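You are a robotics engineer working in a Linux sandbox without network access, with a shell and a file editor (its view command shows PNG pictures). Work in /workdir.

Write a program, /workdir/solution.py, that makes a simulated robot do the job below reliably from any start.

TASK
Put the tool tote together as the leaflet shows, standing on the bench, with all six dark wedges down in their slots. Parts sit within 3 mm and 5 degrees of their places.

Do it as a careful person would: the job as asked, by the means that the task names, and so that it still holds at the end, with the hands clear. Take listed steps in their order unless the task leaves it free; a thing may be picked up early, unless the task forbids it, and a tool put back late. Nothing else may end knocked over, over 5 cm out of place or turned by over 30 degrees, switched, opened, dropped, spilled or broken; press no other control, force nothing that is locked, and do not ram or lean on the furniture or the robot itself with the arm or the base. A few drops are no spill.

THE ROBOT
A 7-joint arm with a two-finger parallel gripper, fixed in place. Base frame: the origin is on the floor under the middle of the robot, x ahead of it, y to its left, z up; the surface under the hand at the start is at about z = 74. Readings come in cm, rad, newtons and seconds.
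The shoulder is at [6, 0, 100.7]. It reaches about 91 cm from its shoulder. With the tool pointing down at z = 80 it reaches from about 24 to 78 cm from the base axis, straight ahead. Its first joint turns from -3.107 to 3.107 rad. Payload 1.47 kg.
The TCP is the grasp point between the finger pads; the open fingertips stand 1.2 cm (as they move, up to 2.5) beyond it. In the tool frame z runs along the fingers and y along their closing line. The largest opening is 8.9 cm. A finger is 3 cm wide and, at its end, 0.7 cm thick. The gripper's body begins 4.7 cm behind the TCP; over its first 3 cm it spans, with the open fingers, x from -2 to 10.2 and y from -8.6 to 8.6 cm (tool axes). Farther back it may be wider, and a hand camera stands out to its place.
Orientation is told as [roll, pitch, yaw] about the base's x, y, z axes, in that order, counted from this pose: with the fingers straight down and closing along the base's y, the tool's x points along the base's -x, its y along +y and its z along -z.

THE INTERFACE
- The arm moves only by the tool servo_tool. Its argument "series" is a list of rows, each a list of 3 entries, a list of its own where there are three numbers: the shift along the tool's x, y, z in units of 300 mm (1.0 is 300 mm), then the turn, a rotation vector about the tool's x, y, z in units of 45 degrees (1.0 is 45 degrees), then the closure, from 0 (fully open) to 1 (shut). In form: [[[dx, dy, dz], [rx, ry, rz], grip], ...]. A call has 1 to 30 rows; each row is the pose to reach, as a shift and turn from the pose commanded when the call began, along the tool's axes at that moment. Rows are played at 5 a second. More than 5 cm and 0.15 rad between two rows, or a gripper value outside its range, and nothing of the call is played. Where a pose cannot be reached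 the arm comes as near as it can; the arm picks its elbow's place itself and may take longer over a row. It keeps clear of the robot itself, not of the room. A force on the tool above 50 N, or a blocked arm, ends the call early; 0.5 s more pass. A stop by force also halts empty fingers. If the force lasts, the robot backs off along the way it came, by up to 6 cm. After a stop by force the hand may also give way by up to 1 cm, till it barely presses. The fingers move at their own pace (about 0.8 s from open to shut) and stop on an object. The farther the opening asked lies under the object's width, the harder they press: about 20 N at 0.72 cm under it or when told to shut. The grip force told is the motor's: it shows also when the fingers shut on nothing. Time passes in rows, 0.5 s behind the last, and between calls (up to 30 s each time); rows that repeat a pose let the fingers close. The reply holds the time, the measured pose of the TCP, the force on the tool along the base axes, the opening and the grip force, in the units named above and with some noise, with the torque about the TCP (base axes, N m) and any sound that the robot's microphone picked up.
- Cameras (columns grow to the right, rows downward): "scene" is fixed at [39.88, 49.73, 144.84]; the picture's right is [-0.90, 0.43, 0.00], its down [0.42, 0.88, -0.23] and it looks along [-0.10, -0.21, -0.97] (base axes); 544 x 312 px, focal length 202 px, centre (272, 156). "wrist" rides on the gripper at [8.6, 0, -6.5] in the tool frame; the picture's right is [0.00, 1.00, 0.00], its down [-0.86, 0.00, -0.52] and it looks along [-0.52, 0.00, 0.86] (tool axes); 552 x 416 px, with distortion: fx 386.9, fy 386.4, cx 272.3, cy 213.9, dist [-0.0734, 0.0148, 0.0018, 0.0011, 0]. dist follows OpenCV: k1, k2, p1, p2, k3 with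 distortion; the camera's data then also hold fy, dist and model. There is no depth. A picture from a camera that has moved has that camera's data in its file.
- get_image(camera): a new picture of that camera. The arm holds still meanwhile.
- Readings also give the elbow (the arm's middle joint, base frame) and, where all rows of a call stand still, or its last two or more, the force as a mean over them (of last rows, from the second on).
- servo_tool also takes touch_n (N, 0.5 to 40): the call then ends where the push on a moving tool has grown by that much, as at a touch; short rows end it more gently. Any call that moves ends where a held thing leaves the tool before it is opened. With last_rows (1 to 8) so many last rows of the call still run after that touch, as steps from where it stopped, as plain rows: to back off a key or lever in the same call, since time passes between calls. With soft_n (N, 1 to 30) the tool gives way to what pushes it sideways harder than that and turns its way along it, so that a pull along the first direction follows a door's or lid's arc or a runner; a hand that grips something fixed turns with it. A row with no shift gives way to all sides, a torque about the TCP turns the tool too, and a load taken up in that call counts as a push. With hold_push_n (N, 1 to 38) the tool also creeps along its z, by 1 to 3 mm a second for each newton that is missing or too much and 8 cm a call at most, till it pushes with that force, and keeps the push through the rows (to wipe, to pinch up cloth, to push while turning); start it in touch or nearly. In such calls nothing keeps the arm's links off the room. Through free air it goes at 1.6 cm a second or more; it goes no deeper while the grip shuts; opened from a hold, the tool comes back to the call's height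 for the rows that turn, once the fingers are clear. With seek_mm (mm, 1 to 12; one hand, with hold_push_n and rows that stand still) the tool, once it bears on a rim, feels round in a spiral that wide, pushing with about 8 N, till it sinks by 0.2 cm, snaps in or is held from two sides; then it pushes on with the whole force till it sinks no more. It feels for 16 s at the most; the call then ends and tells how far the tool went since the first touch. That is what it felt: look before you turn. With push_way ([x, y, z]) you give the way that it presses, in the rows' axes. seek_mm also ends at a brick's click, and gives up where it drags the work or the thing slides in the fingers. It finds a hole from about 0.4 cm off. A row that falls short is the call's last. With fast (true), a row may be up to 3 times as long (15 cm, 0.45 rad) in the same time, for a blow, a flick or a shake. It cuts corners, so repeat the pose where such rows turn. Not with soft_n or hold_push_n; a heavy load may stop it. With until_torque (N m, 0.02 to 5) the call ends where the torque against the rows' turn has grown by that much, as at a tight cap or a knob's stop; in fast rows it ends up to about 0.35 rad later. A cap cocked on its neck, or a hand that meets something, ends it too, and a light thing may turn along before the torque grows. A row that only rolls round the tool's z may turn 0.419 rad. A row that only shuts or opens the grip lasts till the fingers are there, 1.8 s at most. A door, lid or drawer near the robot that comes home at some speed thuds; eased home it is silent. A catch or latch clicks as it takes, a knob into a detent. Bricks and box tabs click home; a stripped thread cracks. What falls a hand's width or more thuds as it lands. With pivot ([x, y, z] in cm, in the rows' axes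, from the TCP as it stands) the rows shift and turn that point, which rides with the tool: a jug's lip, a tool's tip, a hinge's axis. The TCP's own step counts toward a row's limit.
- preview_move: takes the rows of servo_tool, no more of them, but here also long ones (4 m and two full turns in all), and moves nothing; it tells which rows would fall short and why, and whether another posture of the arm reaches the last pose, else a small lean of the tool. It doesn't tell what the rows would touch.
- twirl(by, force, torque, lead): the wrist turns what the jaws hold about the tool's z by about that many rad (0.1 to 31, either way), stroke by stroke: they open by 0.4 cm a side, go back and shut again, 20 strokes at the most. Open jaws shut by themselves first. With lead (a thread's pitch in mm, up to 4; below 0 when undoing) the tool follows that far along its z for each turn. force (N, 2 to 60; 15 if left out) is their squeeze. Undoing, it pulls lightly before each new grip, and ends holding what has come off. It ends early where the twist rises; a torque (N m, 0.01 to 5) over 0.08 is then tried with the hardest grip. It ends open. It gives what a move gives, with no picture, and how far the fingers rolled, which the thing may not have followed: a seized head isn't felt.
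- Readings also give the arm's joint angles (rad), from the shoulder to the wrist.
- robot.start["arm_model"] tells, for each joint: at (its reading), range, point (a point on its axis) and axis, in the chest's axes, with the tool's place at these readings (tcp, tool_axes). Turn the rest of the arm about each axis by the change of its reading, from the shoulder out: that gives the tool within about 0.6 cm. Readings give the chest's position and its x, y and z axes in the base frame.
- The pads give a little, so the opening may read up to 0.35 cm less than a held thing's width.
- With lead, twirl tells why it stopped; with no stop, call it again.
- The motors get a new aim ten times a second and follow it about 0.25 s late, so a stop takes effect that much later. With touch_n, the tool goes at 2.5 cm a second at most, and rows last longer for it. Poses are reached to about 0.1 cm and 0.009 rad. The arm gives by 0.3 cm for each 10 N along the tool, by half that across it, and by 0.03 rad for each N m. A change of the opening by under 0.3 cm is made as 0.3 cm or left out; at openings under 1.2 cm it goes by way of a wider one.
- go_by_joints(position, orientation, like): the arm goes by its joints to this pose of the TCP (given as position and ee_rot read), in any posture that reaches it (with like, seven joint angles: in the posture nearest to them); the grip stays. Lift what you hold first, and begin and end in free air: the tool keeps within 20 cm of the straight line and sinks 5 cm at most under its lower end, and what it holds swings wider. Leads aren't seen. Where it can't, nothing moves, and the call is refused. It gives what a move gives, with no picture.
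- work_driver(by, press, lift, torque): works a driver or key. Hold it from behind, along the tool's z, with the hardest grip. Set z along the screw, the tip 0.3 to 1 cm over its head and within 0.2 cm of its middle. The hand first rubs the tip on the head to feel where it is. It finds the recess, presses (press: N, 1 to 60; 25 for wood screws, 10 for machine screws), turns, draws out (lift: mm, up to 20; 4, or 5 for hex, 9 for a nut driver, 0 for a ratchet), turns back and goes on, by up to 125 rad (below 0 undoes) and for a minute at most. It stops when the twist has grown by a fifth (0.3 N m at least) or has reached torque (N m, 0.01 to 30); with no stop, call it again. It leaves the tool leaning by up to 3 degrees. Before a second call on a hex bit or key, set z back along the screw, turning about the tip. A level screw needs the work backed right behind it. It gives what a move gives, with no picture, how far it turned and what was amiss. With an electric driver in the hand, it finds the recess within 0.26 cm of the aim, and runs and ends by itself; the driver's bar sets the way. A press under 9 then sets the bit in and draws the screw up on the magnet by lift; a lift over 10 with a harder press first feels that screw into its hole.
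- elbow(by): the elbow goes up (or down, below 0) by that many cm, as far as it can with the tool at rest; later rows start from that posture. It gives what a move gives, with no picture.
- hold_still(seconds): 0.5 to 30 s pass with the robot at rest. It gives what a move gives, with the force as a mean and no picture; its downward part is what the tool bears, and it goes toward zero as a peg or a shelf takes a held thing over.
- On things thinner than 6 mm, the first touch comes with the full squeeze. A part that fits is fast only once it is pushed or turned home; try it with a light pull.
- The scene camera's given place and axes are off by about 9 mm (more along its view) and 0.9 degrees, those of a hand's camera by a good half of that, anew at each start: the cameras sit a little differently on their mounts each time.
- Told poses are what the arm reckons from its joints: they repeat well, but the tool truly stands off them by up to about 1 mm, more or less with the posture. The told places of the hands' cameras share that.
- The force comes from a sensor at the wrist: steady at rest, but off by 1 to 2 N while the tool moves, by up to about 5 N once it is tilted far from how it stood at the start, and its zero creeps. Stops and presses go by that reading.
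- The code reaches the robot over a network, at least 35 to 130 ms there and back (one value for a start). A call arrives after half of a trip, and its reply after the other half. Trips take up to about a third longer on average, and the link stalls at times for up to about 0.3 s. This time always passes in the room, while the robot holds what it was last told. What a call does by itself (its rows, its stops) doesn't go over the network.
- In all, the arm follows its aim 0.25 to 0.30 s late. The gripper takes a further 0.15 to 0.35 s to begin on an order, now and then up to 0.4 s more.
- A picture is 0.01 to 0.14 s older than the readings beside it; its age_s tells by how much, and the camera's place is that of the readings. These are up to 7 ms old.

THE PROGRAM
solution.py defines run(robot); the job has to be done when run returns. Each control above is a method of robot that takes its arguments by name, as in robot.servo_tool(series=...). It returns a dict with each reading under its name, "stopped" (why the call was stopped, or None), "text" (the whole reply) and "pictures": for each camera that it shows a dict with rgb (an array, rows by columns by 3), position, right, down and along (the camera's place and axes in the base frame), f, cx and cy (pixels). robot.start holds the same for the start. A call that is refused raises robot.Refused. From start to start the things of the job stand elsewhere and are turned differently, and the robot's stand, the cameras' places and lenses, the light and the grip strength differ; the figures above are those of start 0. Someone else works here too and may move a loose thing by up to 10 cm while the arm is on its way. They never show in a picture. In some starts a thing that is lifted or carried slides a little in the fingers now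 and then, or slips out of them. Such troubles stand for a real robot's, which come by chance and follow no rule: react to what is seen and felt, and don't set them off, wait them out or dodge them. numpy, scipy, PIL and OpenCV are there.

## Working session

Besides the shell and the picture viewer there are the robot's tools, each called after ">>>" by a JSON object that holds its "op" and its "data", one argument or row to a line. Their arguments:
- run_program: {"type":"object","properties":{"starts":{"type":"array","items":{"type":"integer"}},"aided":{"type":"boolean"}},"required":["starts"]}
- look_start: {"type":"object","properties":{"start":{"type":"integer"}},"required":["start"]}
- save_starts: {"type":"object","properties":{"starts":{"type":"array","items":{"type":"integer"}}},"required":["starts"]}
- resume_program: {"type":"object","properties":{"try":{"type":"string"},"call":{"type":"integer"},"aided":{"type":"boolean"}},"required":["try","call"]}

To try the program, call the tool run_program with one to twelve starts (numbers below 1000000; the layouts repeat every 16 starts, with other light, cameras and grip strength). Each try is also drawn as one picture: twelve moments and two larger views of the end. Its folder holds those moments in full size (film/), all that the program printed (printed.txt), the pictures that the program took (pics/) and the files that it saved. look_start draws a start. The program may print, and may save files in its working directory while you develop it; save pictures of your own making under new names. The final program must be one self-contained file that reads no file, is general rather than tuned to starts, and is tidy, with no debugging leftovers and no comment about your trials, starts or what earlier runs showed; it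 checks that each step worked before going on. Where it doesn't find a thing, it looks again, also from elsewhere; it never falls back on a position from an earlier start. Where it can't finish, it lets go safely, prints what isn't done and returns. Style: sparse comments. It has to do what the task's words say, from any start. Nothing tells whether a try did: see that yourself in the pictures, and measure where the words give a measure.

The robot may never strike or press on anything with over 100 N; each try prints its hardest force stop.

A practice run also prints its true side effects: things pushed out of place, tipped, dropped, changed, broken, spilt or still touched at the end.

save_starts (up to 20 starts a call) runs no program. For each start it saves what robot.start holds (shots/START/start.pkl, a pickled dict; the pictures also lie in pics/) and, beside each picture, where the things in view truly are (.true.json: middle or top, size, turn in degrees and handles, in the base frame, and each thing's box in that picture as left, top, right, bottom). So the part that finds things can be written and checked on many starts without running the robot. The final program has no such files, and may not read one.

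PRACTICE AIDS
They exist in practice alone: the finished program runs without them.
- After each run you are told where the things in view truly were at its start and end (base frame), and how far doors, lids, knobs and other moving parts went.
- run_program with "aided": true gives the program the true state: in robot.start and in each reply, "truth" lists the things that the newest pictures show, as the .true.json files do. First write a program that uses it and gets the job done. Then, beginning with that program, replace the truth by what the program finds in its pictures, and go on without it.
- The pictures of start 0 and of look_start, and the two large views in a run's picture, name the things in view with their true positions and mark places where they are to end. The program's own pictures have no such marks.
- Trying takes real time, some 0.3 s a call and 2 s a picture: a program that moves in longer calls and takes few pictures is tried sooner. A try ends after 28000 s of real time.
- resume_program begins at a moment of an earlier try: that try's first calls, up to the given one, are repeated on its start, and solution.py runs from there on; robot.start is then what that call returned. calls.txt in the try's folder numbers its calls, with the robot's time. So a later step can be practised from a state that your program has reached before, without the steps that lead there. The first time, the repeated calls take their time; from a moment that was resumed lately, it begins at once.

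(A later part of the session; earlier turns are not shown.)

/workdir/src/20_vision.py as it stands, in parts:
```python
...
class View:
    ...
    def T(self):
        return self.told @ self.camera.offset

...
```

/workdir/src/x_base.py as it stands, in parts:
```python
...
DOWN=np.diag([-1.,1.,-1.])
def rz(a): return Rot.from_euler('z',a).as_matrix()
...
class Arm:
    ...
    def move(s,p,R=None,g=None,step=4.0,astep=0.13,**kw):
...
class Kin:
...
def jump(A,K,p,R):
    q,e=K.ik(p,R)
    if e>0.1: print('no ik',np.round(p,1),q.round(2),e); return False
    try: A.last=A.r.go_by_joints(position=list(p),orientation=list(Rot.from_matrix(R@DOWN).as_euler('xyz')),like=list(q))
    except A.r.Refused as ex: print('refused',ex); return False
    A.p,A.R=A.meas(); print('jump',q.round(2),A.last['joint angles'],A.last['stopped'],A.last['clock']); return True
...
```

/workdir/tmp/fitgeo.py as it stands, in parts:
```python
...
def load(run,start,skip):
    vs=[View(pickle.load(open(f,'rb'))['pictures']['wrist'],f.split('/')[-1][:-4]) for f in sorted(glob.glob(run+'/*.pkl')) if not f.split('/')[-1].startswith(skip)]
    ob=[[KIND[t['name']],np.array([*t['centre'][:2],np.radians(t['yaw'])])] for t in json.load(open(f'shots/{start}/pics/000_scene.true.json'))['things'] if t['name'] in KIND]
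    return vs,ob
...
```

View /workdir/tmp/v.png

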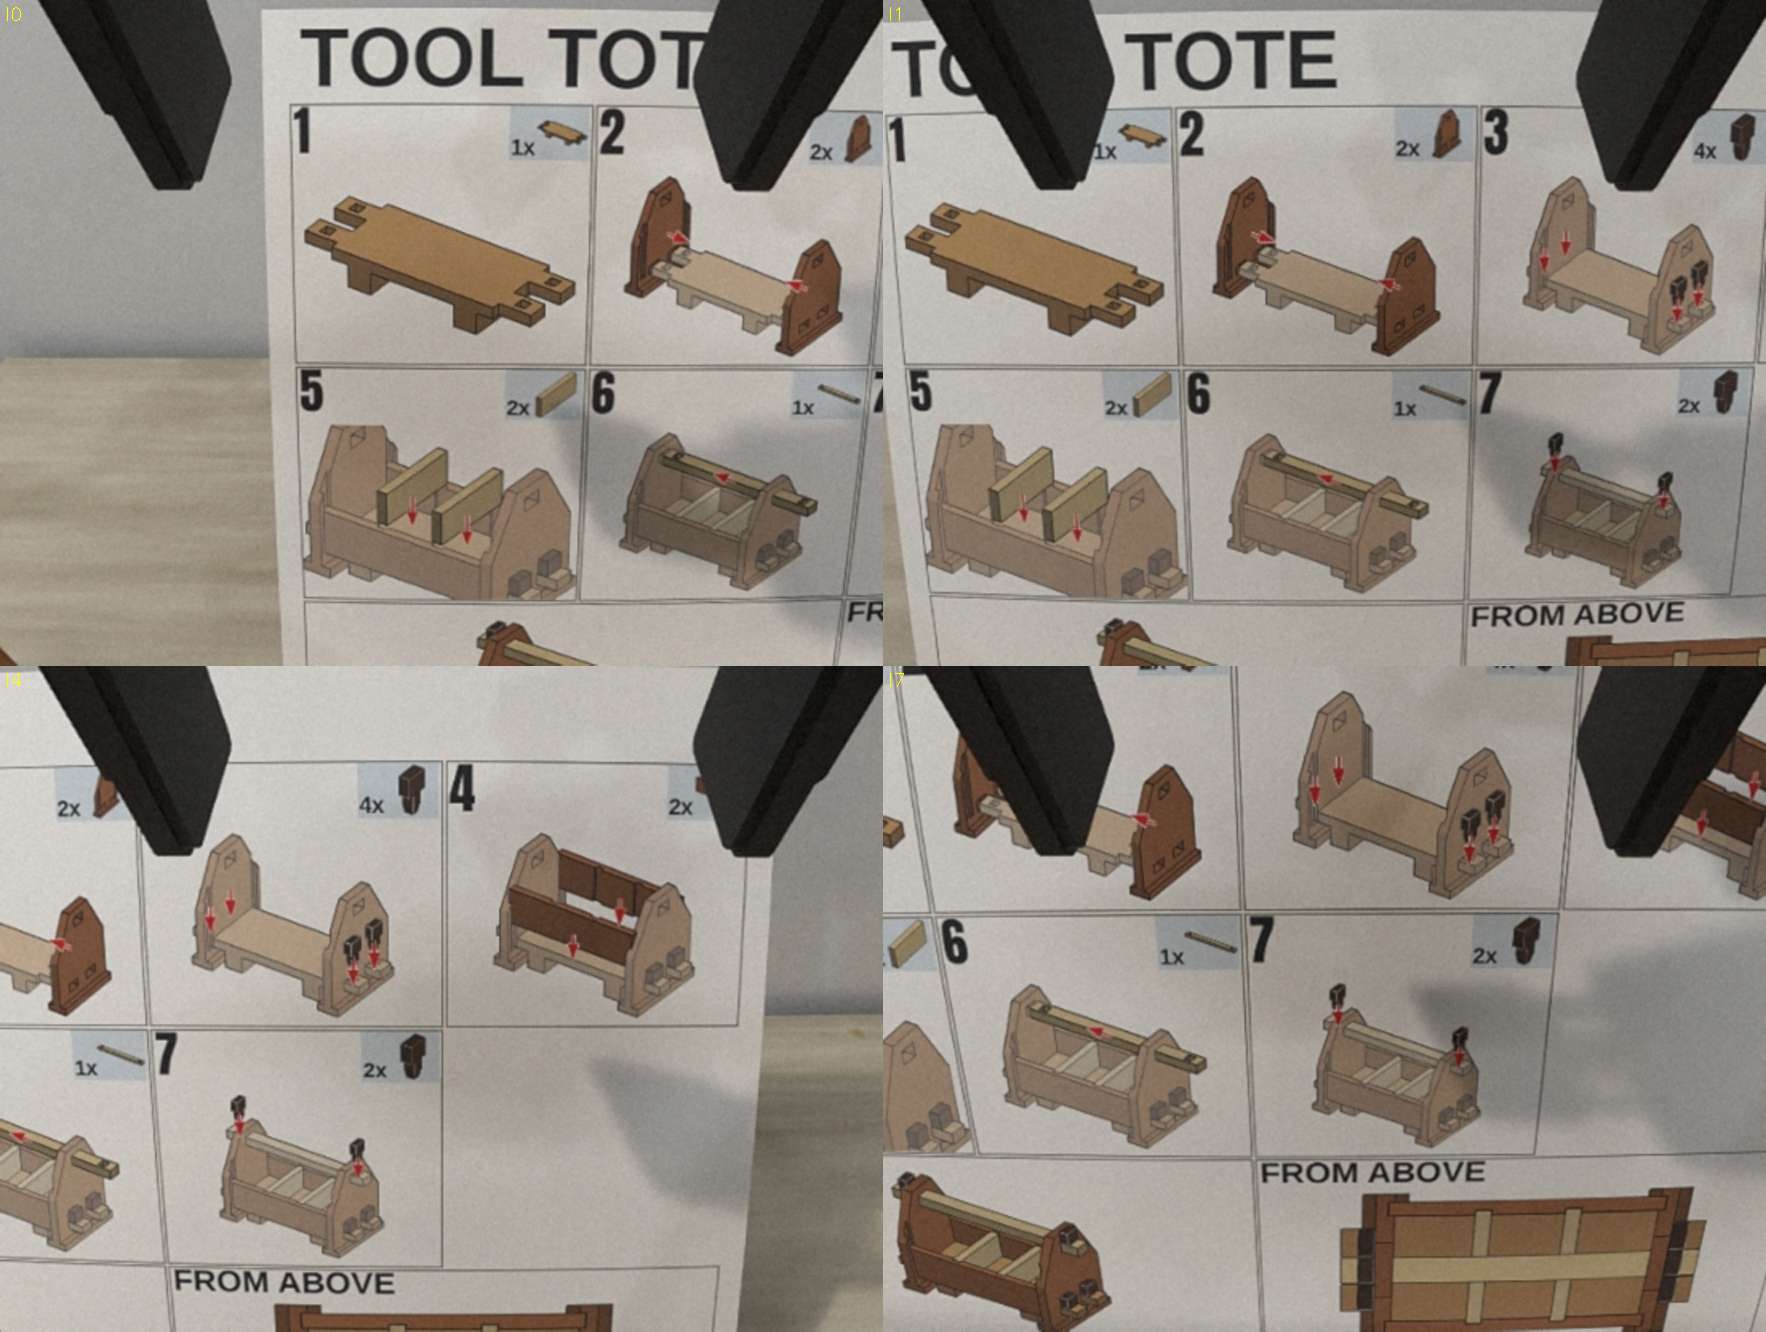

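```bash
cd /workdir && cat tmp/e5.py; echo ------; cat tmp/e6.py; echo -----; head -c 5000 runs/007_start9/printed.txt; echo; echo -----; head -c 5000 runs/008_start14/printed.txt
```

```text
def run(robot):
    A=Arm(robot); K=Kin(robot.start)
    A.move([42,5,112]); jump(A,K,np.array([45,0,105.]),rz(2.0)@DOWN)
    MR=Rot.from_matrix(np.array([[0,1,0],[-0.8558,0,-0.5172],[-0.5172,0,0.8558]]).T).as_matrix(); log=[]
    def rep(tag):
        c=robot.get_image(camera='wrist')['pictures']['wrist']; R=Rot.from_matrix(np.c_[c['right'],c['down'],c['along']]).as_matrix()@MR.T; p=c['position']-R@[8.63,0,-6.41]
        print('%-9s'%tag,'dp',np.round((p-A.p)*100).astype(int),'dr',np.round(Rot.from_matrix(R@A.R.T).as_rotvec()*1e4).astype(int),'read',np.round((A.meas()[0]-p)*100).astype(int))
    def rows(L):
        s=[[list(A.R.T@np.array(d,float)/30),list(A.R.T@np.array(w,float)/(np.pi/4)),0] for d,w in L]
        A.last=robot.servo_tool(series=s); A.p=A.p+L[-1][0]; A.R=Rot.from_rotvec(L[-1][1]).as_matrix()@A.R
    Z=[0,0,0]
    rep('jump')
    for p,yaw in (([55,10,92],2.5),([60,-15,88],1.0),([40,25,95],-1.5+2*np.pi)):
        A.move(p,rz(yaw)@DOWN); rep('big')
        rows([([0,0,.3],Z),(Z,Z),(Z,Z)]); rep('z3')
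        rows([([0,0,.5],Z),(Z,Z),([0,0,.5],Z),(Z,Z),(Z,Z)]); rep('z5x2')
        rows([(Z,[0,0,.024]),(Z,Z),(Z,Z)]); rep('yaw')
        rows([([0,0,-.2*k],Z) for k in range(1,16)]+[([0,0,-3],Z)]); rep('dn slow')
        rows([([0,.25*k,0],Z) for k in range(1,17)]+[([0,4,0],Z)]); rep('y slow')
        rows([([0,0,.3],[0,0,.024]),(Z,Z),(Z,Z)]); rep('both')
        rows([([0,0,.3],Z),([.02,0,0],Z),([.02,0,0],Z)]); rep('z3+x.02')
        rows([([0,0,.3],Z),(Z,[0,0,.003]),(Z,[0,0,.003])]); rep('z3+r.003')
        rows([([0,0,.3],Z),(Z,[.003,0,0]),(Z,[.003,0,0])]); rep('z3+rx.003')
        rows([([0,0,-.06],Z)]*2); rep('-.06')
        rows([([0,0,-.06],Z)]*2); rep('-.06')
        rows([([0,0,-.12],Z)]*2); rep('-.12')
        rows([([0,0,-.2],Z)]*2); rep('-.2')
        rows([(Z,Z)]*5); rep('hold')
------
def run(robot):
    A=Arm(robot); K=Kin(robot.start)
    A.move([42,5,112]); jump(A,K,np.array([45,0,105.]),rz(2.0)@DOWN)
    MR=Rot.from_matrix(np.array([[0,1,0],[-0.8558,0,-0.5172],[-0.5172,0,0.8558]]).T).as_matrix(); log=[]
    def rep(tag):
        c=robot.get_image(camera='wrist')['pictures']['wrist']; R=Rot.from_matrix(np.c_[c['right'],c['down'],c['along']]).as_matrix()@MR.T; p=c['position']-R@[8.63,0,-6.41]
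        log.append((tag,A.p.copy(),A.R.copy(),p,R,A.last['joint angles'])); pickle.dump(log,open('log.pkl','wb'))
        if 0: print('%-9s'%tag,'dp',np.round((p-A.p)*100).astype(int),'dr',np.round(Rot.from_matrix(R@A.R.T).as_rotvec()*1e4).astype(int),'read',np.round((A.meas()[0]-p)*100).astype(int))
    def rows(L):
        s=[[list(A.R.T@np.array(d,float)/30),list(A.R.T@np.array(w,float)/(np.pi/4)),0] for d,w in L]
        A.last=robot.servo_tool(series=s); A.p=A.p+L[-1][0]; A.R=Rot.from_rotvec(L[-1][1]).as_matrix()@A.R
    Z=[0,0,0]

    A.move([50,25,100],rz(2.0)@DOWN); rep('0')
    for ax in (0,2):
        for k in range(10): rows([(np.eye(3)[ax]*.025,Z)]); rep('p%d'%ax)
    for ax in (0,2):
        for k in range(10): rows([(Z,np.eye(3)[ax]*.002)]); rep('r%d'%ax)
    for k in range(6): rows([([0,0,1],Z),([0,0,1],Z),([0,0,.025],Z)]); rep('up')
    for k in range(6): rows([([0,0,0],[.05,0,0]),([0,0,0],[.05,0,0]),(Z,[.002,0,0])]); rep('rx')
    for k in range(6): rows([([0,0,1],[.05,.05,.05]),([0,0,.2],[.01,.01,.01]),(Z,Z),(Z,Z)]); rep('same')
-----
jump [ 0.   -0.3   0.    2.11 -0.    1.33  1.14] [-0.038, -0.3, 0.033, 2.108, 0.01, 1.335, 1.133] None 7.8
jump      dp [-3 -2  0] dr [ 1  9 27] read [3 2 0]
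big       dp [ 2 -4 -1] dr [-20  24  53] read [-2  1 -1]
z3        dp [ 4 -3  3] dr [-20  25  51] read [-2  1 -1]
z5x2      dp [ 2 -4 -4] dr [-21  29  51] read [-1  2 -2]
yaw       dp [ 3 -5 -2] dr [-21  23  39] read [-2  2 -1]
dn slow   dp [ 2 -4  0] dr [-21  30  42] read [ 1 -2  0]
y slow    dp [-2 -7  3] dr [-20  27  44] read [ 2  1 -1]
both      dp [ 1 -4  1] dr [  5 -18  27] read [ 1 -2 -2]
z3+x.02   dp [-1 -4  3] dr [  4 -16  29] read [ 0 -2 -2]
z3+r.003  dp [-1 -4  6] dr [  5 -17  -1] read [ 1 -2 -2]
z3+rx.003 dp [ 0 -3 -4] dr [-26 -16  -1] read [ 0 -2  1]
-.06      dp [ 0 -3  4] dr [-25 -17   0] read [ 0 -2  0]
-.06      dp [-3 -4 -2] dr [-25 -16   0] read [ 4 -2  0]
-.12      dp [ 1 -3  1] dr [-26 -18   1] read [-1 -1  0]
-.2       dp [-2 -5 -2] dr [-27 -17   2] read [1 0 2]
hold      dp [-2 -4 -1] dr [-26 -18   2] read [ 1 -1  2]
big       dp [ 0 -2  4] dr [-3 36 17] read [ 2 -3  1]
z3        dp [ 4 -2  7] dr [-2 35 20] read [ 1 -2  1]
z5x2      dp [3 0 5] dr [-2 35 20] read [ 2 -3  1]
yaw       dp [4 0 5] dr [-4 36 58] read [ 0 -3  2]
dn slow   dp [6 0 2] dr [-5 37 55] read [ 2 -3  1]
y slow    dp [4 1 5] dr [-5 38 62] read [ 2 -1  1]
both      dp [ 4 -1  7] dr [ 48 -23  50] read [2 0 1]
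z3+x.02   dp [ 4 -9  6] dr [ 45 -21  50] read [ 2 -3  4]
z3+r.003  dp [ 7 -4  1] dr [ 45 -20  21] read [ 2 -3  4]
z3+rx.003 dp [5 1 3] dr [ 16 -20  24] read [ 1 -4  5]
-.06      dp [ 3 -2 -1] dr [ 18 -22  16] read [ 2 -1  2]
-.06      dp [ 3 -2  5] dr [ 17 -23  17] read [ 2 -1  3]
-.12      dp [ 7 -1 -3] dr [ 15 -20  19] read [-1 -3  3]
-.2       dp [ 6  1 -2] dr [ 14 -19  19] read [ 2 -4  2]
hold      dp [ 6  1 -1] dr [ 14 -21  19] read [ 3 -4  2]
SHORT clock: 65.2
position: [47.39, 12.3, 91.74]
ee_rot: [0.011, -0.022, -0.585]
ft_force: [2.1, 0.0, 5.5]
wrist_torque: [0.31, -0.16, -0.1]
opening: 8.88
gripper_force: 0.3
joint angles: [1.452, 1.799, -2.121, 2.152, 1.478, 2.131, 3.067]
elbow: [13.9, 28.4, 96.69]
out of reach, approached as far as the arm can: row 13 (row 13: joint 7 at its end (1 is at the shoulder); short by 0.5 cm and 0.035 rad)
joints allow a turn about the tool's z of: [0.0, -6.283]
chest position: [0.01, -0.0, 100.7]
chest axes: [[1.0, 0.0002, 0.0], [-0.0002, 1.0, 0.0], [0.0, 0.0, 1.0]]
big       dp [ 2  1 -4] dr [26 29  9] read [-2 -1  4]
z3        dp [ 1 -1 -6] dr [81 65  9] read [0 1 3]
z5x2      dp [ -4 -20 -19] dr [ 78 110 -51] read [ 0 -2  6]
yaw       dp [ -5 -23 -26] dr [ 84 117 -64] read [-1  0  5]
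dn slow   dp [  5   8 137] dr [ 262 -125  101] read [ 0 -2  6]
y slow    dp [  -6 -373  111] dr [199 -49 143] read [ 4 -7  7]
both      dp [  -9 -381  107] dr [202  33 209] read [ 2 -1  6]
z3+x.02   dp [   0 -377  109] dr [212  20 211] read [ 0 -2  7]
z3+r.003  dp [   2 -371  119] dr [232 -11 185] read [-1 -3  5]
z3+rx.003 dp [   6 -372  126] dr [223 -31 181] read [ 0 -2  3]
-.06      dp [   6 -372  124] dr [232 -45 169] read [1 0 6]
-.06      dp [   0 -372  120] dr [199   4 174] read [ 0 -2  2]
-.12      dp [  -1 -379  119] dr [190   3 182] read [1 0 2]
-.2       dp [  -3 -369  114] dr [168  30 186] read [3 0 5]
hold      dp [  -1 -367  114] dr [163  31 191] read [ 2 -1  4]

-----
jump [-0.   -0.3  -0.    2.11 -0.    1.33  1.14] [0.035, -0.297, -0.03, 2.107, -0.009, 1.337, 1.152] None 6.8
```

```bash
cd /workdir && python3 -c "
import pickle,numpy as np
s=pickle.load(open('shots/0/start.pkl','rb'))
for k,v in s.items():
    if k!='pictures': print(k,v)
print({k:(v if k!='rgb' else v.shape) for k,v in s['pictures']['wrist'].items()})
print({k:(v if k!='rgb' else v.shape) for k,v in s['pictures']['scene'].items()})
"; head -20 runs/008_start14/calls.txt | cut -c1-250
```

```text
stopped None
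text clock: 0.0
position: [42.47, 18.4, 109.16]
ee_rot: [0.0, 0.0, 0.002]
ft_force: [0.0, 0.0, 0.0]
wrist_torque: [0.0, 0.0, 0.0]
opening: 8.88
gripper_force: 0.1
joint angles: [1.403, -0.353, -0.77, 1.925, -0.244, 1.477, -2.456]
elbow: [8.51, -7.09, 129.49]
chest position: [0.02, -0.02, 100.7]
chest axes: [[1.0, 0.0004, 0.0], [-0.0004, 1.0, 0.0], [0.0, 0.0, 1.0]]
clock 0.0
position [42.47, 18.4, 109.16]
ee_rot [0.0, 0.0, 0.002]
ft_force [0.0, 0.0, 0.0]
wrist_torque [0.0, 0.0, 0.0]
opening 8.88
gripper_force 0.1
joint angles [1.403, -0.353, -0.77, 1.925, -0.244, 1.477, -2.456]
elbow [8.51, -7.09, 129.49]
chest position [0.02, -0.02, 100.7]
chest axes [[1.0, 0.0004, 0.0], [-0.0004, 1.0, 0.0], [0.0, 0.0, 1.0]]
arm_model {'at': [1.4029, -0.35238, -0.77021, 1.9244, -0.24365, 1.47707, -2.45603], 'range': [[-3.05433, 3.05433], [-2.02458, 2.05949], [-3.05433, 3.05433], [-0.05236, 3.15905], [-3.05433, 3.05433], [-1.65806, 3.10669], [-3.05433, 3.05433]], 'point': [[6.0, 0.0, 0.0], [6.0, 0.0, 0.0], [4.31, -9.97, 27.5], [8.51, -7.09, 28.8], [36.59, 13.54, 33.11], [36.59, 13.54, 33.11], [42.47, 18.37, 23.42]], 'axis': [[0.0, 0.0, 1.0], [-0.9859, 0.1671, 0.0], [-0.0577, -0.3403, 0.9386], [-0.5984, 0.7643, 0.2403], [0.7696, 0.6318, -0.0927], [-0.6345, 0.773, 0.0002], [0.0005, 0.0007, -1.0]], 'slides': [False, False, False, False, False, False, False], 'tcp': [42.48, 18.38, 8.44], 'tool_axes': [[-1.0, -0.0018, -0.0005], [-0.0018, 1.0, 0.0007], [0.0005, 0.0007, -1.0]]}
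{'position': array([ 33.83,  18.37, 115.53]), 'right': array([-2.7e-03,  1.0e+00,  8.0e-04]), 'down': array([0.8555, 0.0019, 0.5179]), 'along': array([ 0.5179,  0.002 , -0.8555]), 'f': 386.9, 'cx': 272.3, 'cy': 213.9, 'fy': 386.4, 'dist': array([-0.0734,  0.0148,  0.0018,  0.0011,  0.    ]), 'model': 'radial', 'age_s': 0.034, 'rgb': (416, 552, 3)}
{'position': array([ 39.88,  49.73, 144.84]), 'right': array([-0.9008,  0.4342,  0.    ]), 'down': array([ 0.4227,  0.877 , -0.2285]), 'along': array([-0.0992, -0.2058, -0.9735]), 'f': 201.8, 'cx': 272.0, 'cy': 156.0, 'age_s': 0.102, 'rgb': (312, 544, 3)}
1 1.8 s servo_tool
2 6.8 s go_by_joints
3 9.2 s servo_tool
4 9.3 s get_image
5 10.2 s servo_tool
6 10.3 s get_image
7 11.1 s servo_tool
8 11.2 s get_image
9 12.1 s servo_tool
10 12.2 s get_image
11 13.0 s servo_tool
12 13.1 s get_image
13 14.0 s servo_tool
14 14.1 s get_image
15 14.9 s servo_tool
16 15.0 s get_image
17 15.8 s servo_tool
18 15.9 s get_image
19 16.8 s servo_tool
20 16.9 s get_image
```

```bash
cd /workdir && grep -h "^go\|^jump" runs/005_start9/printed.txt | head -30; grep -h "^go\|^jump" runs/004_start14/printed.txt | head -20; cat tmp/t1.py; python3 - <<'E'
import json,pickle,numpy as np
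for s in range(16):
    th=json.load(open(f'shots/{s}/pics/000_scene.true.json'))['things']; st=pickle.load(open(f'shots/{s}/start.pkl','rb'))
    b=[t for t in th if t['name']=='tote bottom'][0]
    print(s,len(th),b['centre'],b['yaw'],b['foot_top_z'],'start',st['position'],st['chest position'],np.round(st['pictures']['scene']['position']))
E
```

```text
jump [ 0.14 -0.37  0.    1.97 -0.    1.54  2.08] [0.134, -0.372, 0.003, 1.97, 0.0, 1.543, 2.077] None 8.8
go [-0.78  0.6   0.    1.18  0.17  1.53  0.77] [-0.534, 0.628, -0.393, 1.178, 0.379, 1.569, 0.658]
go [-0.95  0.44  0.    1.47  0.38  1.42  1.06] [-0.593, 0.471, -0.464, 1.466, 0.567, 1.487, 0.949]
go [-0.63  0.4  -0.    1.41 -0.01  1.31  0.42] [-0.367, 0.414, -0.346, 1.417, 0.131, 1.318, 0.335]
go [-0.29 -0.22  0.01  2.38 -0.6   0.78 -1.78] [-0.162, -0.22, -0.115, 2.375, -0.63, 0.801, -1.751]
go [-0.46 -0.02 -0.    2.07 -0.13  0.99 -2.28] [-0.169, -0.024, -0.29, 2.068, -0.138, 0.995, -2.272]
go [-0.33  0.1  -0.    1.91 -0.27  1.11 -1.61] [-0.105, 0.103, -0.239, 1.915, -0.239, 1.096, -1.627]
go [ 0.58  0.22 -0.    1.74 -0.21  1.31 -0.94] [0.38, 0.23, 0.218, 1.735, -0.257, 1.325, -0.908]
go [ 0.74  0.05 -0.    2.   -0.43  1.22 -1.17] [0.45, 0.058, 0.298, 1.993, -0.449, 1.232, -1.159]
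go [-0.15 -0.   -0.    2.08  0.53  1.21  1.17] [0.0, -0.002, -0.154, 2.084, 0.534, 1.206, 1.171]
go [ 0.11 -0.06 -0.    2.08  0.17  1.11  1.59] [0.113, -0.054, -0.007, 2.077, 0.176, 1.108, 1.587]
go [ 0.09 -0.31 -0.    2.37  0.24  0.96  2.06] [0.131, -0.309, -0.042, 2.37, 0.23, 0.949, 2.066]
go [0.05 0.18 0.   1.78 0.22 1.3  1.03] [0.14, 0.183, -0.098, 1.778, 0.244, 1.3, 1.012]
go [ 0.76 -0.06  0.    2.08 -0.11  1.24 -0.7 ] [0.459, -0.058, 0.291, 2.077, -0.093, 1.23, -0.712]
go [ 0.37 -0.46 -0.01  2.56  0.53  0.91 -1.44] [0.482, -0.464, -0.11, 2.566, 0.475, 0.883, -1.395]
go [ 0.45 -0.41 -0.    2.46  0.15  1.02  2.02] [-0.127, -0.469, 0.511, 2.438, 0.421, 1.089, 1.799]
go [ 0.84  0.1   0.    1.91 -0.28  1.51  2.55] [-0.051, 0.166, 0.941, 1.894, -0.377, 1.548, 2.639]
go [-0.   -0.15  0.    2.28 -0.54  0.86  1.43] [-0.475, -0.164, 0.452, 2.292, -0.449, 0.829, 1.361]
go [-0.59 -0.46 -0.01  2.55  0.47  0.89  1.81] [-0.665, -0.457, 0.059, 2.552, 0.508, 0.906, 1.778]
go [-0.12  0.19  0.    1.8   0.01  1.13 -0.6 ] [-0.267, 0.201, 0.157, 1.792, -0.019, 1.138, -0.571]
go [ 0.05 -0.19  0.    2.25 -0.17  1.02 -1.9 ] [-0.173, -0.188, 0.215, 2.251, -0.113, 1.018, -1.941]
go [ 0.29 -0.27  0.01  2.38 -0.53  1.02  1.68] [-0.661, -0.445, 0.878, 2.4, -0.122, 0.908, 1.361]
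go [-0.09 -0.07 -0.    2.1   0.14  1.2   0.95] [-0.653, -0.075, 0.545, 2.093, 0.178, 1.204, 0.92]
go [ 0.02 -0.16 -0.    2.21  0.01  1.07 -0.46] [-0.527, -0.182, 0.513, 2.208, 0.112, 1.073, -0.538]
go [-0.18 -0.45 -0.01  2.54  0.33  0.87  2.06] [-0.897, -0.55, 0.621, 2.499, 0.702, 1.037, 1.775]
go [-0.28 -0.44  0.01  2.53 -0.53  0.99  1.58] [-1.035, -0.586, 0.695, 2.553, -0.07, 0.881, 1.222]
go [-0.57 -0.34 -0.    2.43  0.13  0.9  -0.64] [-0.599, -0.34, 0.028, 2.426, 0.148, 0.899, -0.651]
go [-0.25 -0.46  0.    2.48 -0.17  1.08 -1.75] [-0.298, -0.459, 0.04, 2.487, -0.143, 1.08, -1.763]
go [-0.8  -0.58 -0.    2.58  0.14  1.06  2.1 ] [-1.318, -0.646, 0.442, 2.567, 0.436, 1.145, 1.845]
go [ 0.11 -0.45  0.01  2.51 -0.49  1.19  1.9 ] [-0.651, -0.6, 0.675, 2.534, -0.105, 1.073, 1.562]
jump [ 0.51 -0.21 -0.    1.83 -0.    1.53  2.45] [0.565, -0.211, -0.051, 1.826, -0.012, 1.525, 2.459] None 7.9
go [ 0.7   0.47 -0.    1.3  -0.19  1.79  2.7 ] [0.67, 0.464, 0.038, 1.304, -0.204, 1.787, 2.712]
go [ 0.42 -0.27 -0.    2.3   0.05  1.06  2.4 ] [0.482, -0.271, -0.056, 2.297, 0.033, 1.066, 2.416]
go [0.29 0.25 0.   1.7  0.14 1.26 1.01] [0.407, 0.257, -0.127, 1.702, 0.176, 1.269, 0.99]
go [ 0.61  0.32  0.    1.58  0.    1.22 -0.18] [0.494, 0.318, 0.136, 1.583, -0.04, 1.223, -0.152]
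go [ 0.9   0.03 -0.    2.   -0.17  1.13 -1.4 ] [0.552, 0.031, 0.358, 2.0, -0.18, 1.136, -1.389]
go [ 0.75 -0.41  0.    2.47 -0.1   0.96 -2.51] [0.606, -0.417, 0.133, 2.473, -0.03, 0.953, -2.571]
go [ 0.06 -0.04 -0.    2.11  0.45  1.16  1.25] [-0.033, -0.038, 0.094, 2.11, 0.454, 1.162, 1.255]
go [0.63 0.63 0.01 1.2  0.49 1.46 1.23] [0.412, 0.653, 0.354, 1.215, 0.286, 1.41, 1.33]
go [0.88 0.53 0.   1.26 0.07 1.35 1.54] [0.702, 0.539, 0.255, 1.262, -0.063, 1.353, 1.616]
go [0.76 0.21 0.   1.83 0.36 1.   1.8 ] [0.548, 0.215, 0.234, 1.831, 0.302, 0.988, 1.843]
go [ 1.26  0.77 -0.01  0.89 -0.47  1.67  1.93] [1.183, 0.766, 0.157, 0.89, -0.571, 1.695, 1.976]
go [ 1.11  0.6   0.    1.13  0.02  1.4  -1.35] [0.639, 0.737, 0.822, 1.107, -0.49, 1.484, -1.107]
go [ 1.19  0.11 -0.    1.95 -0.21  0.92 -2.28] [0.049, 0.298, 1.251, 1.932, -0.552, 1.011, -2.039]
go [ 1.38  0.66 -0.    1.11 -0.21  1.5  -1.06] [0.967, 0.763, 0.742, 1.08, -0.668, 1.618, -0.846]
go [ 0.94  0.36  0.    1.63  0.5   1.17 -1.71] [0.082, 0.627, 1.124, 1.649, -0.122, 1.093, -1.321]
go [ 0.66 -0.69 -0.03  2.71  0.61  1.24  1.26] [-0.082, -0.82, 0.548, 2.658, 0.911, 1.585, 0.955]
go [ 1.02 -0.11 -0.    2.14  0.14  1.59  0.27] [0.119, -0.166, 0.852, 2.131, 0.23, 1.62, 0.168]
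go [ 1.49 -0.28  0.01  2.33 -0.35  1.47 -0.69] [0.545, -0.452, 0.848, 2.342, -0.082, 1.396, -0.972]
go [ 1.53 -0.91  0.03  2.84 -0.51  1.07 -1.73] [1.147, -0.981, 0.367, 2.861, -0.154, 0.972, -2.025]
import time; t=time.time()
from sol import *
print(time.time()-t,[(s.name,len(s.edges),len(s.skin)) for s in (BOTTOM,END,SIDE,DIVIDER,HANDLE,WEDGE,STAND,LEAFLET)])
import pickle,glob
cam=Camera(); cam.offset=shift(.1094,.0264,-.16)@spin([.0014,.0126,-.0041]); cam.bench=np.float32([.06,.12,5.0])
vs=[View(pickle.load(open(f'runs/003_start14/{n}.pkl','rb'))['pictures']['wrist'],cam,8.88) for n in('all','l0','l3')]+[View(pickle.load(open(f'runs/004_start14/{n}.pkl','rb'))['pictures']['wrist'],cam,8.88) for n in('bot_6','endA_4','endA_8','endA_6')]
T=shift(69.9,41.1,73.96)@spin(np.radians(-46)*Z)
f=Fit(LEAFLET,T,vs,[],spread=[3,3,.5,.2,.01,.1],about=T,spans=(25,25,20,15,10,8,6,4,3,2)); D=inv(T)@f.T; print(f.score,D[:3,3],rotvec(D)); print(carry(D,LEAFLET.hull).round(2))
ims=[]
for v in vs[:6]:
    im=np.uint8(v.image[...,::-1]).copy()
    for p in v.project(carry(f.T,LEAFLET.edges))[0]: cv2.circle(im,tuple(p.round().astype(int)),2,(0,0,255),-1)
    ims.append(im[::-1,::-1])
cv2.imwrite('tmp/v.png',np.vstack([np.hstack(ims[:3]),np.hstack(ims[3:])]))
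0 15 [51.6, 35.4, 76.0] -54.0 [74.0, 78.0] start [42.47, 18.4, 109.16] [0.02, -0.02, 100.7] [ 40.  50. 145.]
1 14 [55.5, 32.8, 76.0] -56.0 [74.0, 78.0] start [44.71, -11.86, 107.68] [-0.01, -0.0, 100.72] [ 40.  49. 145.]
2 15 [45.6, 49.3, 76.0] 129.0 [74.0, 78.0] start [17.03, 33.2, 103.12] [-0.01, -0.0, 100.69] [ 40.  64. 144.]
3 15 [51.1, 37.4, 76.0] 141.0 [74.0, 78.0] start [44.45, 2.24, 102.04] [0.0, 0.0, 100.7] [ 22.  50. 145.]
4 15 [43.8, 39.4, 76.0] -65.0 [74.0, 78.0] start [45.71, 7.42, 100.96] [0.03, 0.0, 100.71] [ 22.  64. 145.]
5 15 [46.0, 29.0, 76.0] -45.0 [74.0, 78.0] start [38.29, 8.31, 110.31] [0.0, 0.01, 100.7] [  5.  64. 145.]
6 14 [47.2, 5.7, 76.0] -91.0 [74.0, 78.0] start [42.68, -26.36, 110.77] [0.01, 0.01, 100.7] [ 40.  49. 145.]
7 15 [49.3, 42.3, 76.0] -49.0 [74.0, 78.0] start [21.58, 39.99, 109.05] [0.01, 0.0, 100.71] [ 40.  64. 145.]
8 15 [51.7, 41.2, 76.0] 110.0 [74.0, 78.0] start [39.15, -0.25, 107.66] [0.02, 0.01, 100.69] [ 23.  65. 145.]
9 14 [53.1, -9.2, 76.0] 117.0 [74.0, 78.0] start [43.59, 30.61, 109.55] [0.01, -0.0, 100.7] [  6. -49. 145.]
10 15 [39.9, 39.6, 76.0] -37.0 [74.0, 78.0] start [8.51, 48.62, 105.13] [-0.0, 0.0, 100.7] [ 40.  65. 145.]
11 15 [41.5, 33.1, 76.0] -48.0 [74.0, 78.0] start [19.66, 45.27, 102.85] [-0.01, 0.0, 100.7] [ 40.  65. 145.]
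12 15 [44.9, 37.1, 76.0] 123.0 [74.0, 78.0] start [39.74, 10.13, 110.93] [-0.01, 0.0, 100.71] [ 22.  64. 129.]
13 15 [47.1, 32.6, 76.0] 134.0 [74.0, 78.0] start [42.86, -0.36, 108.85] [-0.0, 0.0, 100.69] [ 40.  64. 145.]
14 16 [46.8, 26.7, 76.0] 136.0 [74.0, 78.0] start [44.74, 11.8, 102.4] [0.01, -0.0, 100.69] [ 22.  64. 145.]
15 15 [46.8, 38.0, 76.0] -43.0 [74.0, 78.0] start [6.77, 50.95, 105.51] [-0.02, -0.01, 100.7] [ 40.  65. 145.]
```

>>> {"op": "look_start", "data": {
  "start": 12
}}

```text
clock: 0.0
position: [39.74, 10.13, 110.93]
ee_rot: [0.0, 0.0, -0.004]
ft_force: [0.0, 0.0, 0.0]
wrist_torque: [0.0, 0.0, 0.0]
opening: 8.87
gripper_force: 0.0
joint angles: [1.353, -0.632, -0.726, 2.014, -0.403, 1.623, -2.429]
elbow: [6.3, -14.49, 126.71]
chest position: [-0.01, 0.0, 100.71]
chest axes: [[1.0, 0.0004, 0.0], [-0.0004, 1.0, 0.0], [0.0, 0.0, 1.0]]
pictures: runs/010_start12/pics/000_scene.png, runs/010_start12/pics/000_wrist.png
```

View /workdir/runs/004_start14/film.png

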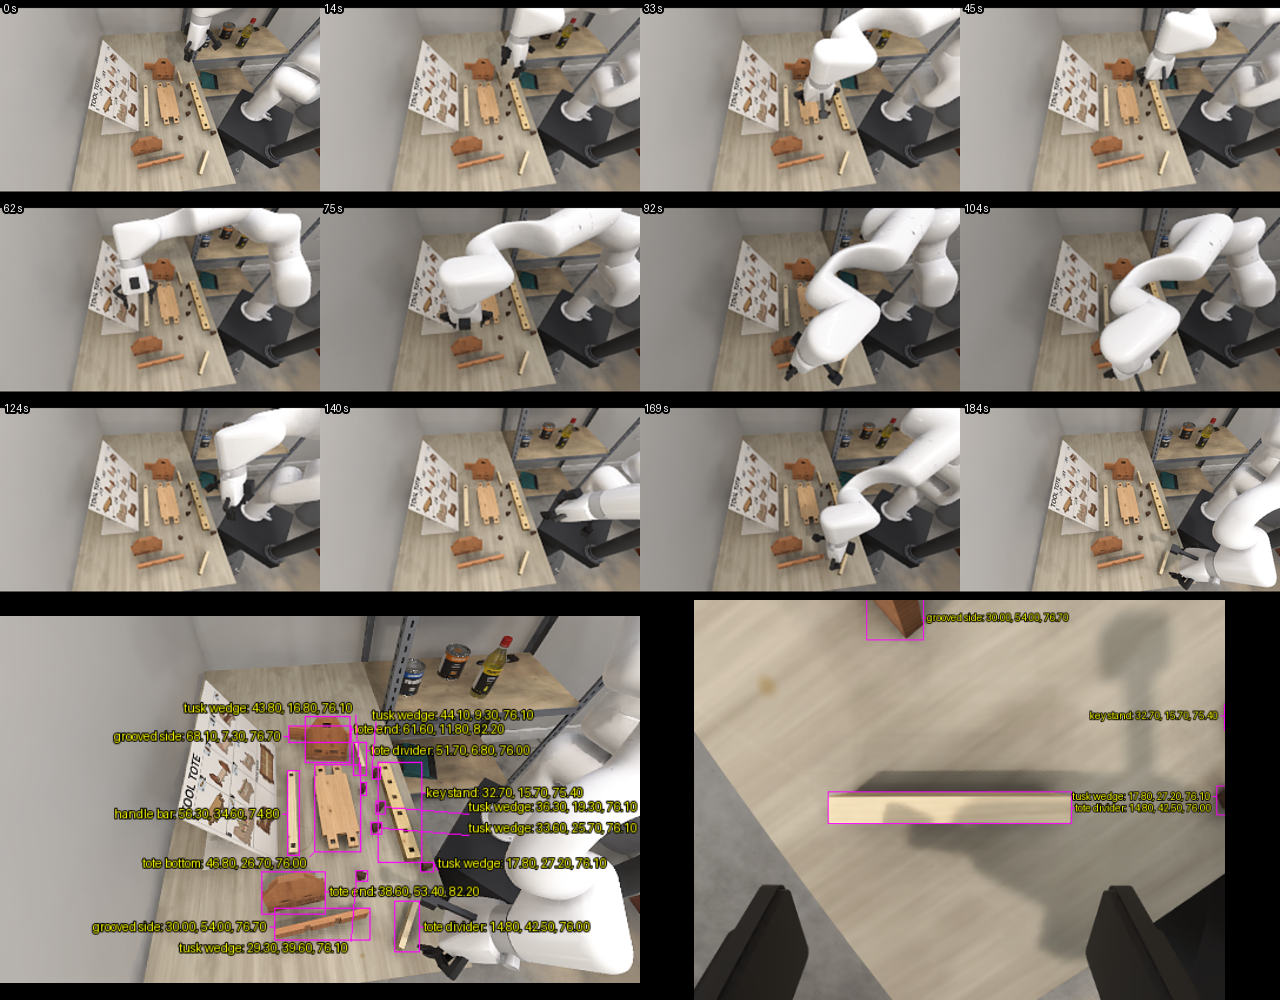

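```bash
cd /workdir && python3 - <<'E'
import pickle,numpy as np
from scipy.spatial.transform import Rotation as Rot
L=pickle.load(open('runs/008_start14/log.pkl','rb'))
p0,R0=L[0][3],L[0][4]
for tag,cp,cR,p,R,q in L:
    print('%-5s'%tag,'cmd',np.round(R0.T@(cp-L[0][1])*100).astype(int),np.round(Rot.from_matrix(L[0][2].T@cR).as_rotvec()*1e4).astype(int),'act',np.round(R0.T@(p-p0)*100).astype(int),np.round(Rot.from_matrix(R0.T@R).as_rotvec()*1e4).astype(int),q)
E
```

```text
0     cmd [0 0 0] [0 0 0] act [0 0 0] [0 0 0] [0.25, 0.101, 0.281, 1.831, -0.028, 1.211, 1.681]
p0    cmd [ 1 -2  0] [0 0 0] act [ 1  0 -1] [ 3  0 -1] [0.25, 0.099, 0.281, 1.831, -0.028, 1.211, 1.681]
p0    cmd [ 2 -5  0] [0 0 0] act [1 0 0] [ 2  0 -1] [0.25, 0.099, 0.281, 1.831, -0.028, 1.211, 1.681]
p0    cmd [ 3 -7  0] [0 0 0] act [  8 -12   1] [ 7 -2  3] [0.25, 0.105, 0.279, 1.826, -0.03, 1.213, 1.681]
p0    cmd [ 4 -9  0] [0 0 0] act [  7 -12   2] [ 7 -2  2] [0.25, 0.105, 0.279, 1.827, -0.03, 1.213, 1.681]
p0    cmd [  5 -11   0] [0 0 0] act [  7 -12   2] [ 7 -2  2] [0.25, 0.105, 0.279, 1.827, -0.03, 1.213, 1.681]
p0    cmd [  6 -14   0] [0 0 0] act [  7 -12   2] [ 7 -2  2] [0.25, 0.105, 0.279, 1.827, -0.03, 1.213, 1.681]
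p0    cmd [  7 -16   0] [0 0 0] act [  7 -12   2] [ 7 -2  2] [0.25, 0.105, 0.279, 1.827, -0.03, 1.213, 1.681]
p0    cmd [  8 -18   0] [0 0 0] act [  7 -12   2] [ 7 -2  2] [0.25, 0.105, 0.279, 1.827, -0.03, 1.213, 1.681]
p0    cmd [  9 -20   0] [0 0 0] act [  4 -23   1] [ 7  2 -3] [0.25, 0.108, 0.279, 1.822, -0.03, 1.213, 1.681]
p0    cmd [ 10 -23   0] [0 0 0] act [  5 -22   0] [ 8  1 -1] [0.25, 0.106, 0.279, 1.822, -0.03, 1.213, 1.681]
p2    cmd [ 10 -23  -2] [0 0 0] act [  5 -23   0] [ 8  1 -1] [0.25, 0.108, 0.279, 1.822, -0.03, 1.213, 1.681]
p2    cmd [ 10 -23  -5] [0 0 0] act [ 16 -28 -11] [7 1 0] [0.248, 0.108, 0.279, 1.82, -0.03, 1.216, 1.679]
p2    cmd [ 10 -23  -7] [0 0 0] act [ 14 -28 -11] [ 6  1 -3] [0.25, 0.108, 0.279, 1.82, -0.03, 1.216, 1.679]
p2    cmd [ 10 -23 -10] [0 0 0] act [ 14 -28 -11] [ 6  1 -3] [0.25, 0.108, 0.279, 1.82, -0.03, 1.216, 1.679]
p2    cmd [ 10 -23 -12] [0 0 0] act [ 14 -28 -11] [ 6  1 -3] [0.25, 0.108, 0.279, 1.82, -0.03, 1.216, 1.679]
p2    cmd [ 10 -23 -15] [0 0 0] act [ 14 -28 -11] [ 6  1 -3] [0.25, 0.108, 0.279, 1.82, -0.03, 1.216, 1.679]
p2    cmd [ 10 -23 -17] [0 0 0] act [ 14 -28 -11] [ 6  1 -3] [0.25, 0.108, 0.279, 1.82, -0.03, 1.216, 1.679]
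p2    cmd [ 10 -23 -20] [0 0 0] act [ 14 -25 -21] [8 1 0] [0.25, 0.106, 0.279, 1.817, -0.03, 1.218, 1.679]
p2    cmd [ 10 -23 -22] [0 0 0] act [ 14 -25 -20] [7 1 0] [0.25, 0.106, 0.279, 1.817, -0.03, 1.218, 1.679]
p2    cmd [ 10 -23 -25] [0 0 0] act [ 14 -25 -20] [7 1 0] [0.25, 0.106, 0.279, 1.817, -0.03, 1.218, 1.679]
r0    cmd [ 10 -23 -25] [  8 -18   0] act [ 14 -25 -20] [7 1 0] [0.25, 0.106, 0.279, 1.817, -0.03, 1.218, 1.679]
r0    cmd [ 10 -23 -25] [ 17 -36   0] act [ 14 -25 -20] [7 1 0] [0.25, 0.106, 0.279, 1.817, -0.03, 1.218, 1.679]
r0    cmd [ 10 -23 -25] [ 25 -55   0] act [ 14 -25 -20] [7 1 0] [0.25, 0.106, 0.279, 1.817, -0.03, 1.218, 1.679]
r0    cmd [ 10 -23 -25] [ 33 -73   0] act [ 14 -25 -20] [7 1 0] [0.25, 0.106, 0.279, 1.817, -0.03, 1.218, 1.679]
r0    cmd [ 10 -23 -25] [ 42 -91   0] act [  4 -20 -21] [ 88 -23   0] [0.25, 0.099, 0.279, 1.829, -0.026, 1.208, 1.679]
r0    cmd [ 10 -23 -25] [  50 -109    0] act [  5 -20 -21] [ 90 -22   0] [0.248, 0.099, 0.279, 1.829, -0.026, 1.206, 1.677]
r0    cmd [ 10 -23 -25] [  58 -127    0] act [ 11 -21 -20] [  68 -108    5] [0.246, 0.099, 0.278, 1.827, -0.017, 1.208, 1.67]
r0    cmd [ 10 -23 -25] [  67 -145    0] act [ 10 -20 -20] [  67 -106    0] [0.246, 0.099, 0.278, 1.827, -0.017, 1.208, 1.67]
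r0    cmd [ 10 -23 -25] [  75 -164    0] act [ 10 -20 -20] [  67 -106    1] [0.246, 0.099, 0.278, 1.827, -0.017, 1.208, 1.67]
r0    cmd [ 10 -23 -25] [  83 -182    0] act [ 10 -20 -20] [  67 -106    1] [0.246, 0.099, 0.278, 1.827, -0.017, 1.208, 1.67]
r2    cmd [ 10 -23 -25] [  83 -182  -20] act [ 10 -20 -20] [  67 -106    1] [0.246, 0.099, 0.278, 1.827, -0.017, 1.208, 1.67]
r2    cmd [ 10 -23 -25] [  83 -182  -40] act [  9 -22 -20] [  69 -106  -88] [0.244, 0.099, 0.278, 1.827, -0.017, 1.208, 1.662]
r2    cmd [ 10 -23 -25] [  83 -182  -60] act [ 10 -22 -20] [  69 -106  -84] [0.246, 0.101, 0.278, 1.827, -0.017, 1.208, 1.662]
r2    cmd [ 10 -23 -25] [  83 -182  -80] act [  9 -23 -20] [  69 -107  -85] [0.246, 0.101, 0.278, 1.827, -0.017, 1.208, 1.662]
r2    cmd [ 10 -23 -25] [  82 -182 -100] act [ 10 -22 -20] [  68 -107  -84] [0.246, 0.101, 0.278, 1.827, -0.017, 1.208, 1.662]
r2    cmd [ 10 -23 -25] [  82 -182 -120] act [  9 -23 -20] [  68 -106  -84] [0.246, 0.101, 0.278, 1.827, -0.017, 1.208, 1.662]
r2    cmd [ 10 -23 -25] [  82 -182 -140] act [  9 -21 -22] [  66 -106 -174] [0.244, 0.101, 0.279, 1.827, -0.017, 1.21, 1.653]
r2    cmd [ 10 -23 -25] [  82 -183 -160] act [  9 -21 -22] [  67 -106 -173] [0.244, 0.101, 0.279, 1.827, -0.017, 1.21, 1.653]
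r2    cmd [ 10 -23 -25] [  82 -183 -180] act [  9 -21 -22] [  67 -106 -173] [0.244, 0.101, 0.279, 1.827, -0.017, 1.21, 1.653]
r2    cmd [ 10 -23 -25] [  81 -183 -200] act [  9 -21 -22] [  67 -106 -173] [0.244, 0.101, 0.279, 1.827, -0.017, 1.21, 1.653]
up    cmd [ 10 -23 -27] [  81 -183 -200] act [  7 -20 -26] [  65 -106 -174] [0.246, 0.101, 0.278, 1.826, -0.017, 1.21, 1.653]
up    cmd [ 10 -23 -30] [  81 -183 -200] act [  7 -20 -26] [  65 -106 -174] [0.246, 0.101, 0.278, 1.826, -0.017, 1.21, 1.653]
up    cmd [ 10 -23 -32] [  81 -183 -200] act [  7 -20 -31] [  67 -106 -177] [0.246, 0.099, 0.278, 1.826, -0.017, 1.211, 1.653]
up    cmd [ 10 -23 -35] [  81 -183 -200] act [  7 -21 -34] [  70 -106 -177] [0.248, 0.099, 0.278, 1.824, -0.017, 1.211, 1.653]
up    cmd [ 10 -23 -37] [  81 -183 -200] act [  6 -19 -34] [  67 -106 -177] [0.248, 0.099, 0.276, 1.824, -0.017, 1.213, 1.653]
up    cmd [ 10 -23 -40] [  81 -183 -200] act [  6 -19 -32] [  66 -107 -179] [0.248, 0.099, 0.276, 1.826, -0.016, 1.211, 1.653]
rx    cmd [ 10 -23 -40] [  90 -201 -200] act [ 15 -26 -34] [  98 -136 -217] [0.246, 0.098, 0.276, 1.826, -0.014, 1.208, 1.644]
rx    cmd [ 10 -23 -40] [  98 -219 -200] act [ 14 -26 -38] [ 146 -197 -216] [0.244, 0.093, 0.274, 1.833, -0.005, 1.201, 1.639]
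rx    cmd [ 10 -23 -40] [ 107 -237 -200] act [ 13 -19 -36] [ 121 -200 -214] [0.243, 0.094, 0.274, 1.831, -0.005, 1.206, 1.639]
rx    cmd [ 10 -23 -40] [ 115 -255 -200] act [ 17 -21 -34] [  98 -244 -201] [0.241, 0.096, 0.274, 1.829, 0.0, 1.206, 1.635]
rx    cmd [ 10 -23 -40] [ 124 -273 -200] act [ 16 -25 -36] [ 146 -257 -210] [0.241, 0.093, 0.274, 1.833, 0.002, 1.201, 1.634]
rx    cmd [ 10 -23 -40] [ 132 -291 -200] act [ 15 -23 -35] [ 146 -244 -201] [0.241, 0.093, 0.274, 1.834, 0.0, 1.201, 1.637]
same  cmd [ 10 -23 -40] [ 132 -291 -200] act [ 18 -20 -36] [ 147 -286 -248] [0.241, 0.091, 0.272, 1.836, 0.005, 1.199, 1.628]
same  cmd [ 10 -23 -40] [ 132 -291 -200] act [ 12 -24 -31] [ 113 -277 -241] [0.243, 0.096, 0.272, 1.829, 0.002, 1.204, 1.63]
same  cmd [ 10 -23 -40] [ 132 -291 -200] act [  9 -27 -33] [ 136 -261 -199] [0.244, 0.094, 0.272, 1.833, 0.002, 1.203, 1.637]
same  cmd [ 10 -23 -40] [ 132 -291 -200] act [ 10 -24 -36] [ 116 -223 -197] [0.246, 0.096, 0.272, 1.829, -0.003, 1.204, 1.641]
same  cmd [ 10 -23 -40] [ 132 -291 -200] act [ 10 -19 -33] [ 190 -241 -203] [0.246, 0.087, 0.271, 1.841, 0.0, 1.194, 1.637]
same  cmd [ 10 -23 -40] [ 132 -291 -200] act [ 14 -18 -39] [ 153 -267 -248] [0.244, 0.091, 0.271, 1.834, 0.003, 1.199, 1.63]
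```

```bash
cd /workdir && cat > tmp/e7.py <<'E'
def run(robot):
    A=Arm(robot); K=Kin(robot.start)
    A.move([42,5,112]); jump(A,K,np.array([45,20,105.]),rz(2.0)@DOWN)
    MR=Rot.from_matrix(np.array([[0,1,0],[-0.8558,0,-0.5172],[-0.5172,0,0.8558]]).T).as_matrix()
    def meas():
        c=robot.get_image(camera='wrist')['pictures']['wrist']; R=Rot.from_matrix(np.c_[c['right'],c['down'],c['along']]).as_matrix()@MR.T; return c['position']-R@[8.63,0,-6.41],R
    p0,R0=meas(); U=np.radians(.5); tot=np.zeros(2)
    def go(tag,ss,**kw):
        # shift along tool z and turn about tool z commute
        o=robot.servo_tool(series=[[[0,0,s*.1/30],[0,0,s*U/(np.pi/4)],0] for s in ss],**kw); tot[:]+=ss[-1]
        p,R=meas(); d=R0.T@(p-p0)*10; w=Rot.from_matrix(R0.T@R).as_rotvec()/U
        print('%-6s'%tag,np.round(ss,2),'tot %.2f'%tot[0],'z %.2f rz %.2f'%(d[2],w[2]),' err z %.2f rz %.2f'%(d[2]-tot[0],w[2]-tot[0]),'lat',d[:2].round(2),w[:2].round(2),o['clock'],'read',(R0.T@(np.array(o['position'])-p)*10).round(2))
    for s in (.6,.8,1.2,1.4,1.7,2.3,2.6,3.3,4.5,6.4,9.3,14.5):
        go('one',[s]); go('one',[-s])
    for k in range(6): go('rep',[6.4,0.0])
    for k in range(6): go('rep+',[6.4,0.2])
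    for k in range(4): go('hold',[6.4,0.,0,0])
    for k in range(4): go('fast',[6.4,0.2],fast=True)
    for k in range(4): go('ramp',[9,6,3,0.2])
    for k in range(3):
        p=p0+[.03*k,0,0]; jump(A,K,p+[1,1,2],R0); jump(A,K,p,R0); q,R=meas(); print('joints',((q-p)*10).round(2),(Rot.from_matrix(R0.T@R).as_rotvec()/U).round(2))
    A.move([50,-5,105]); print(A.last['joint angles'],A.last['elbow']); o=robot.elbow(by=15); print(o['text'])
E
cat src/x_base.py tmp/e7.py > solution.py
```

```text
(no output)
```

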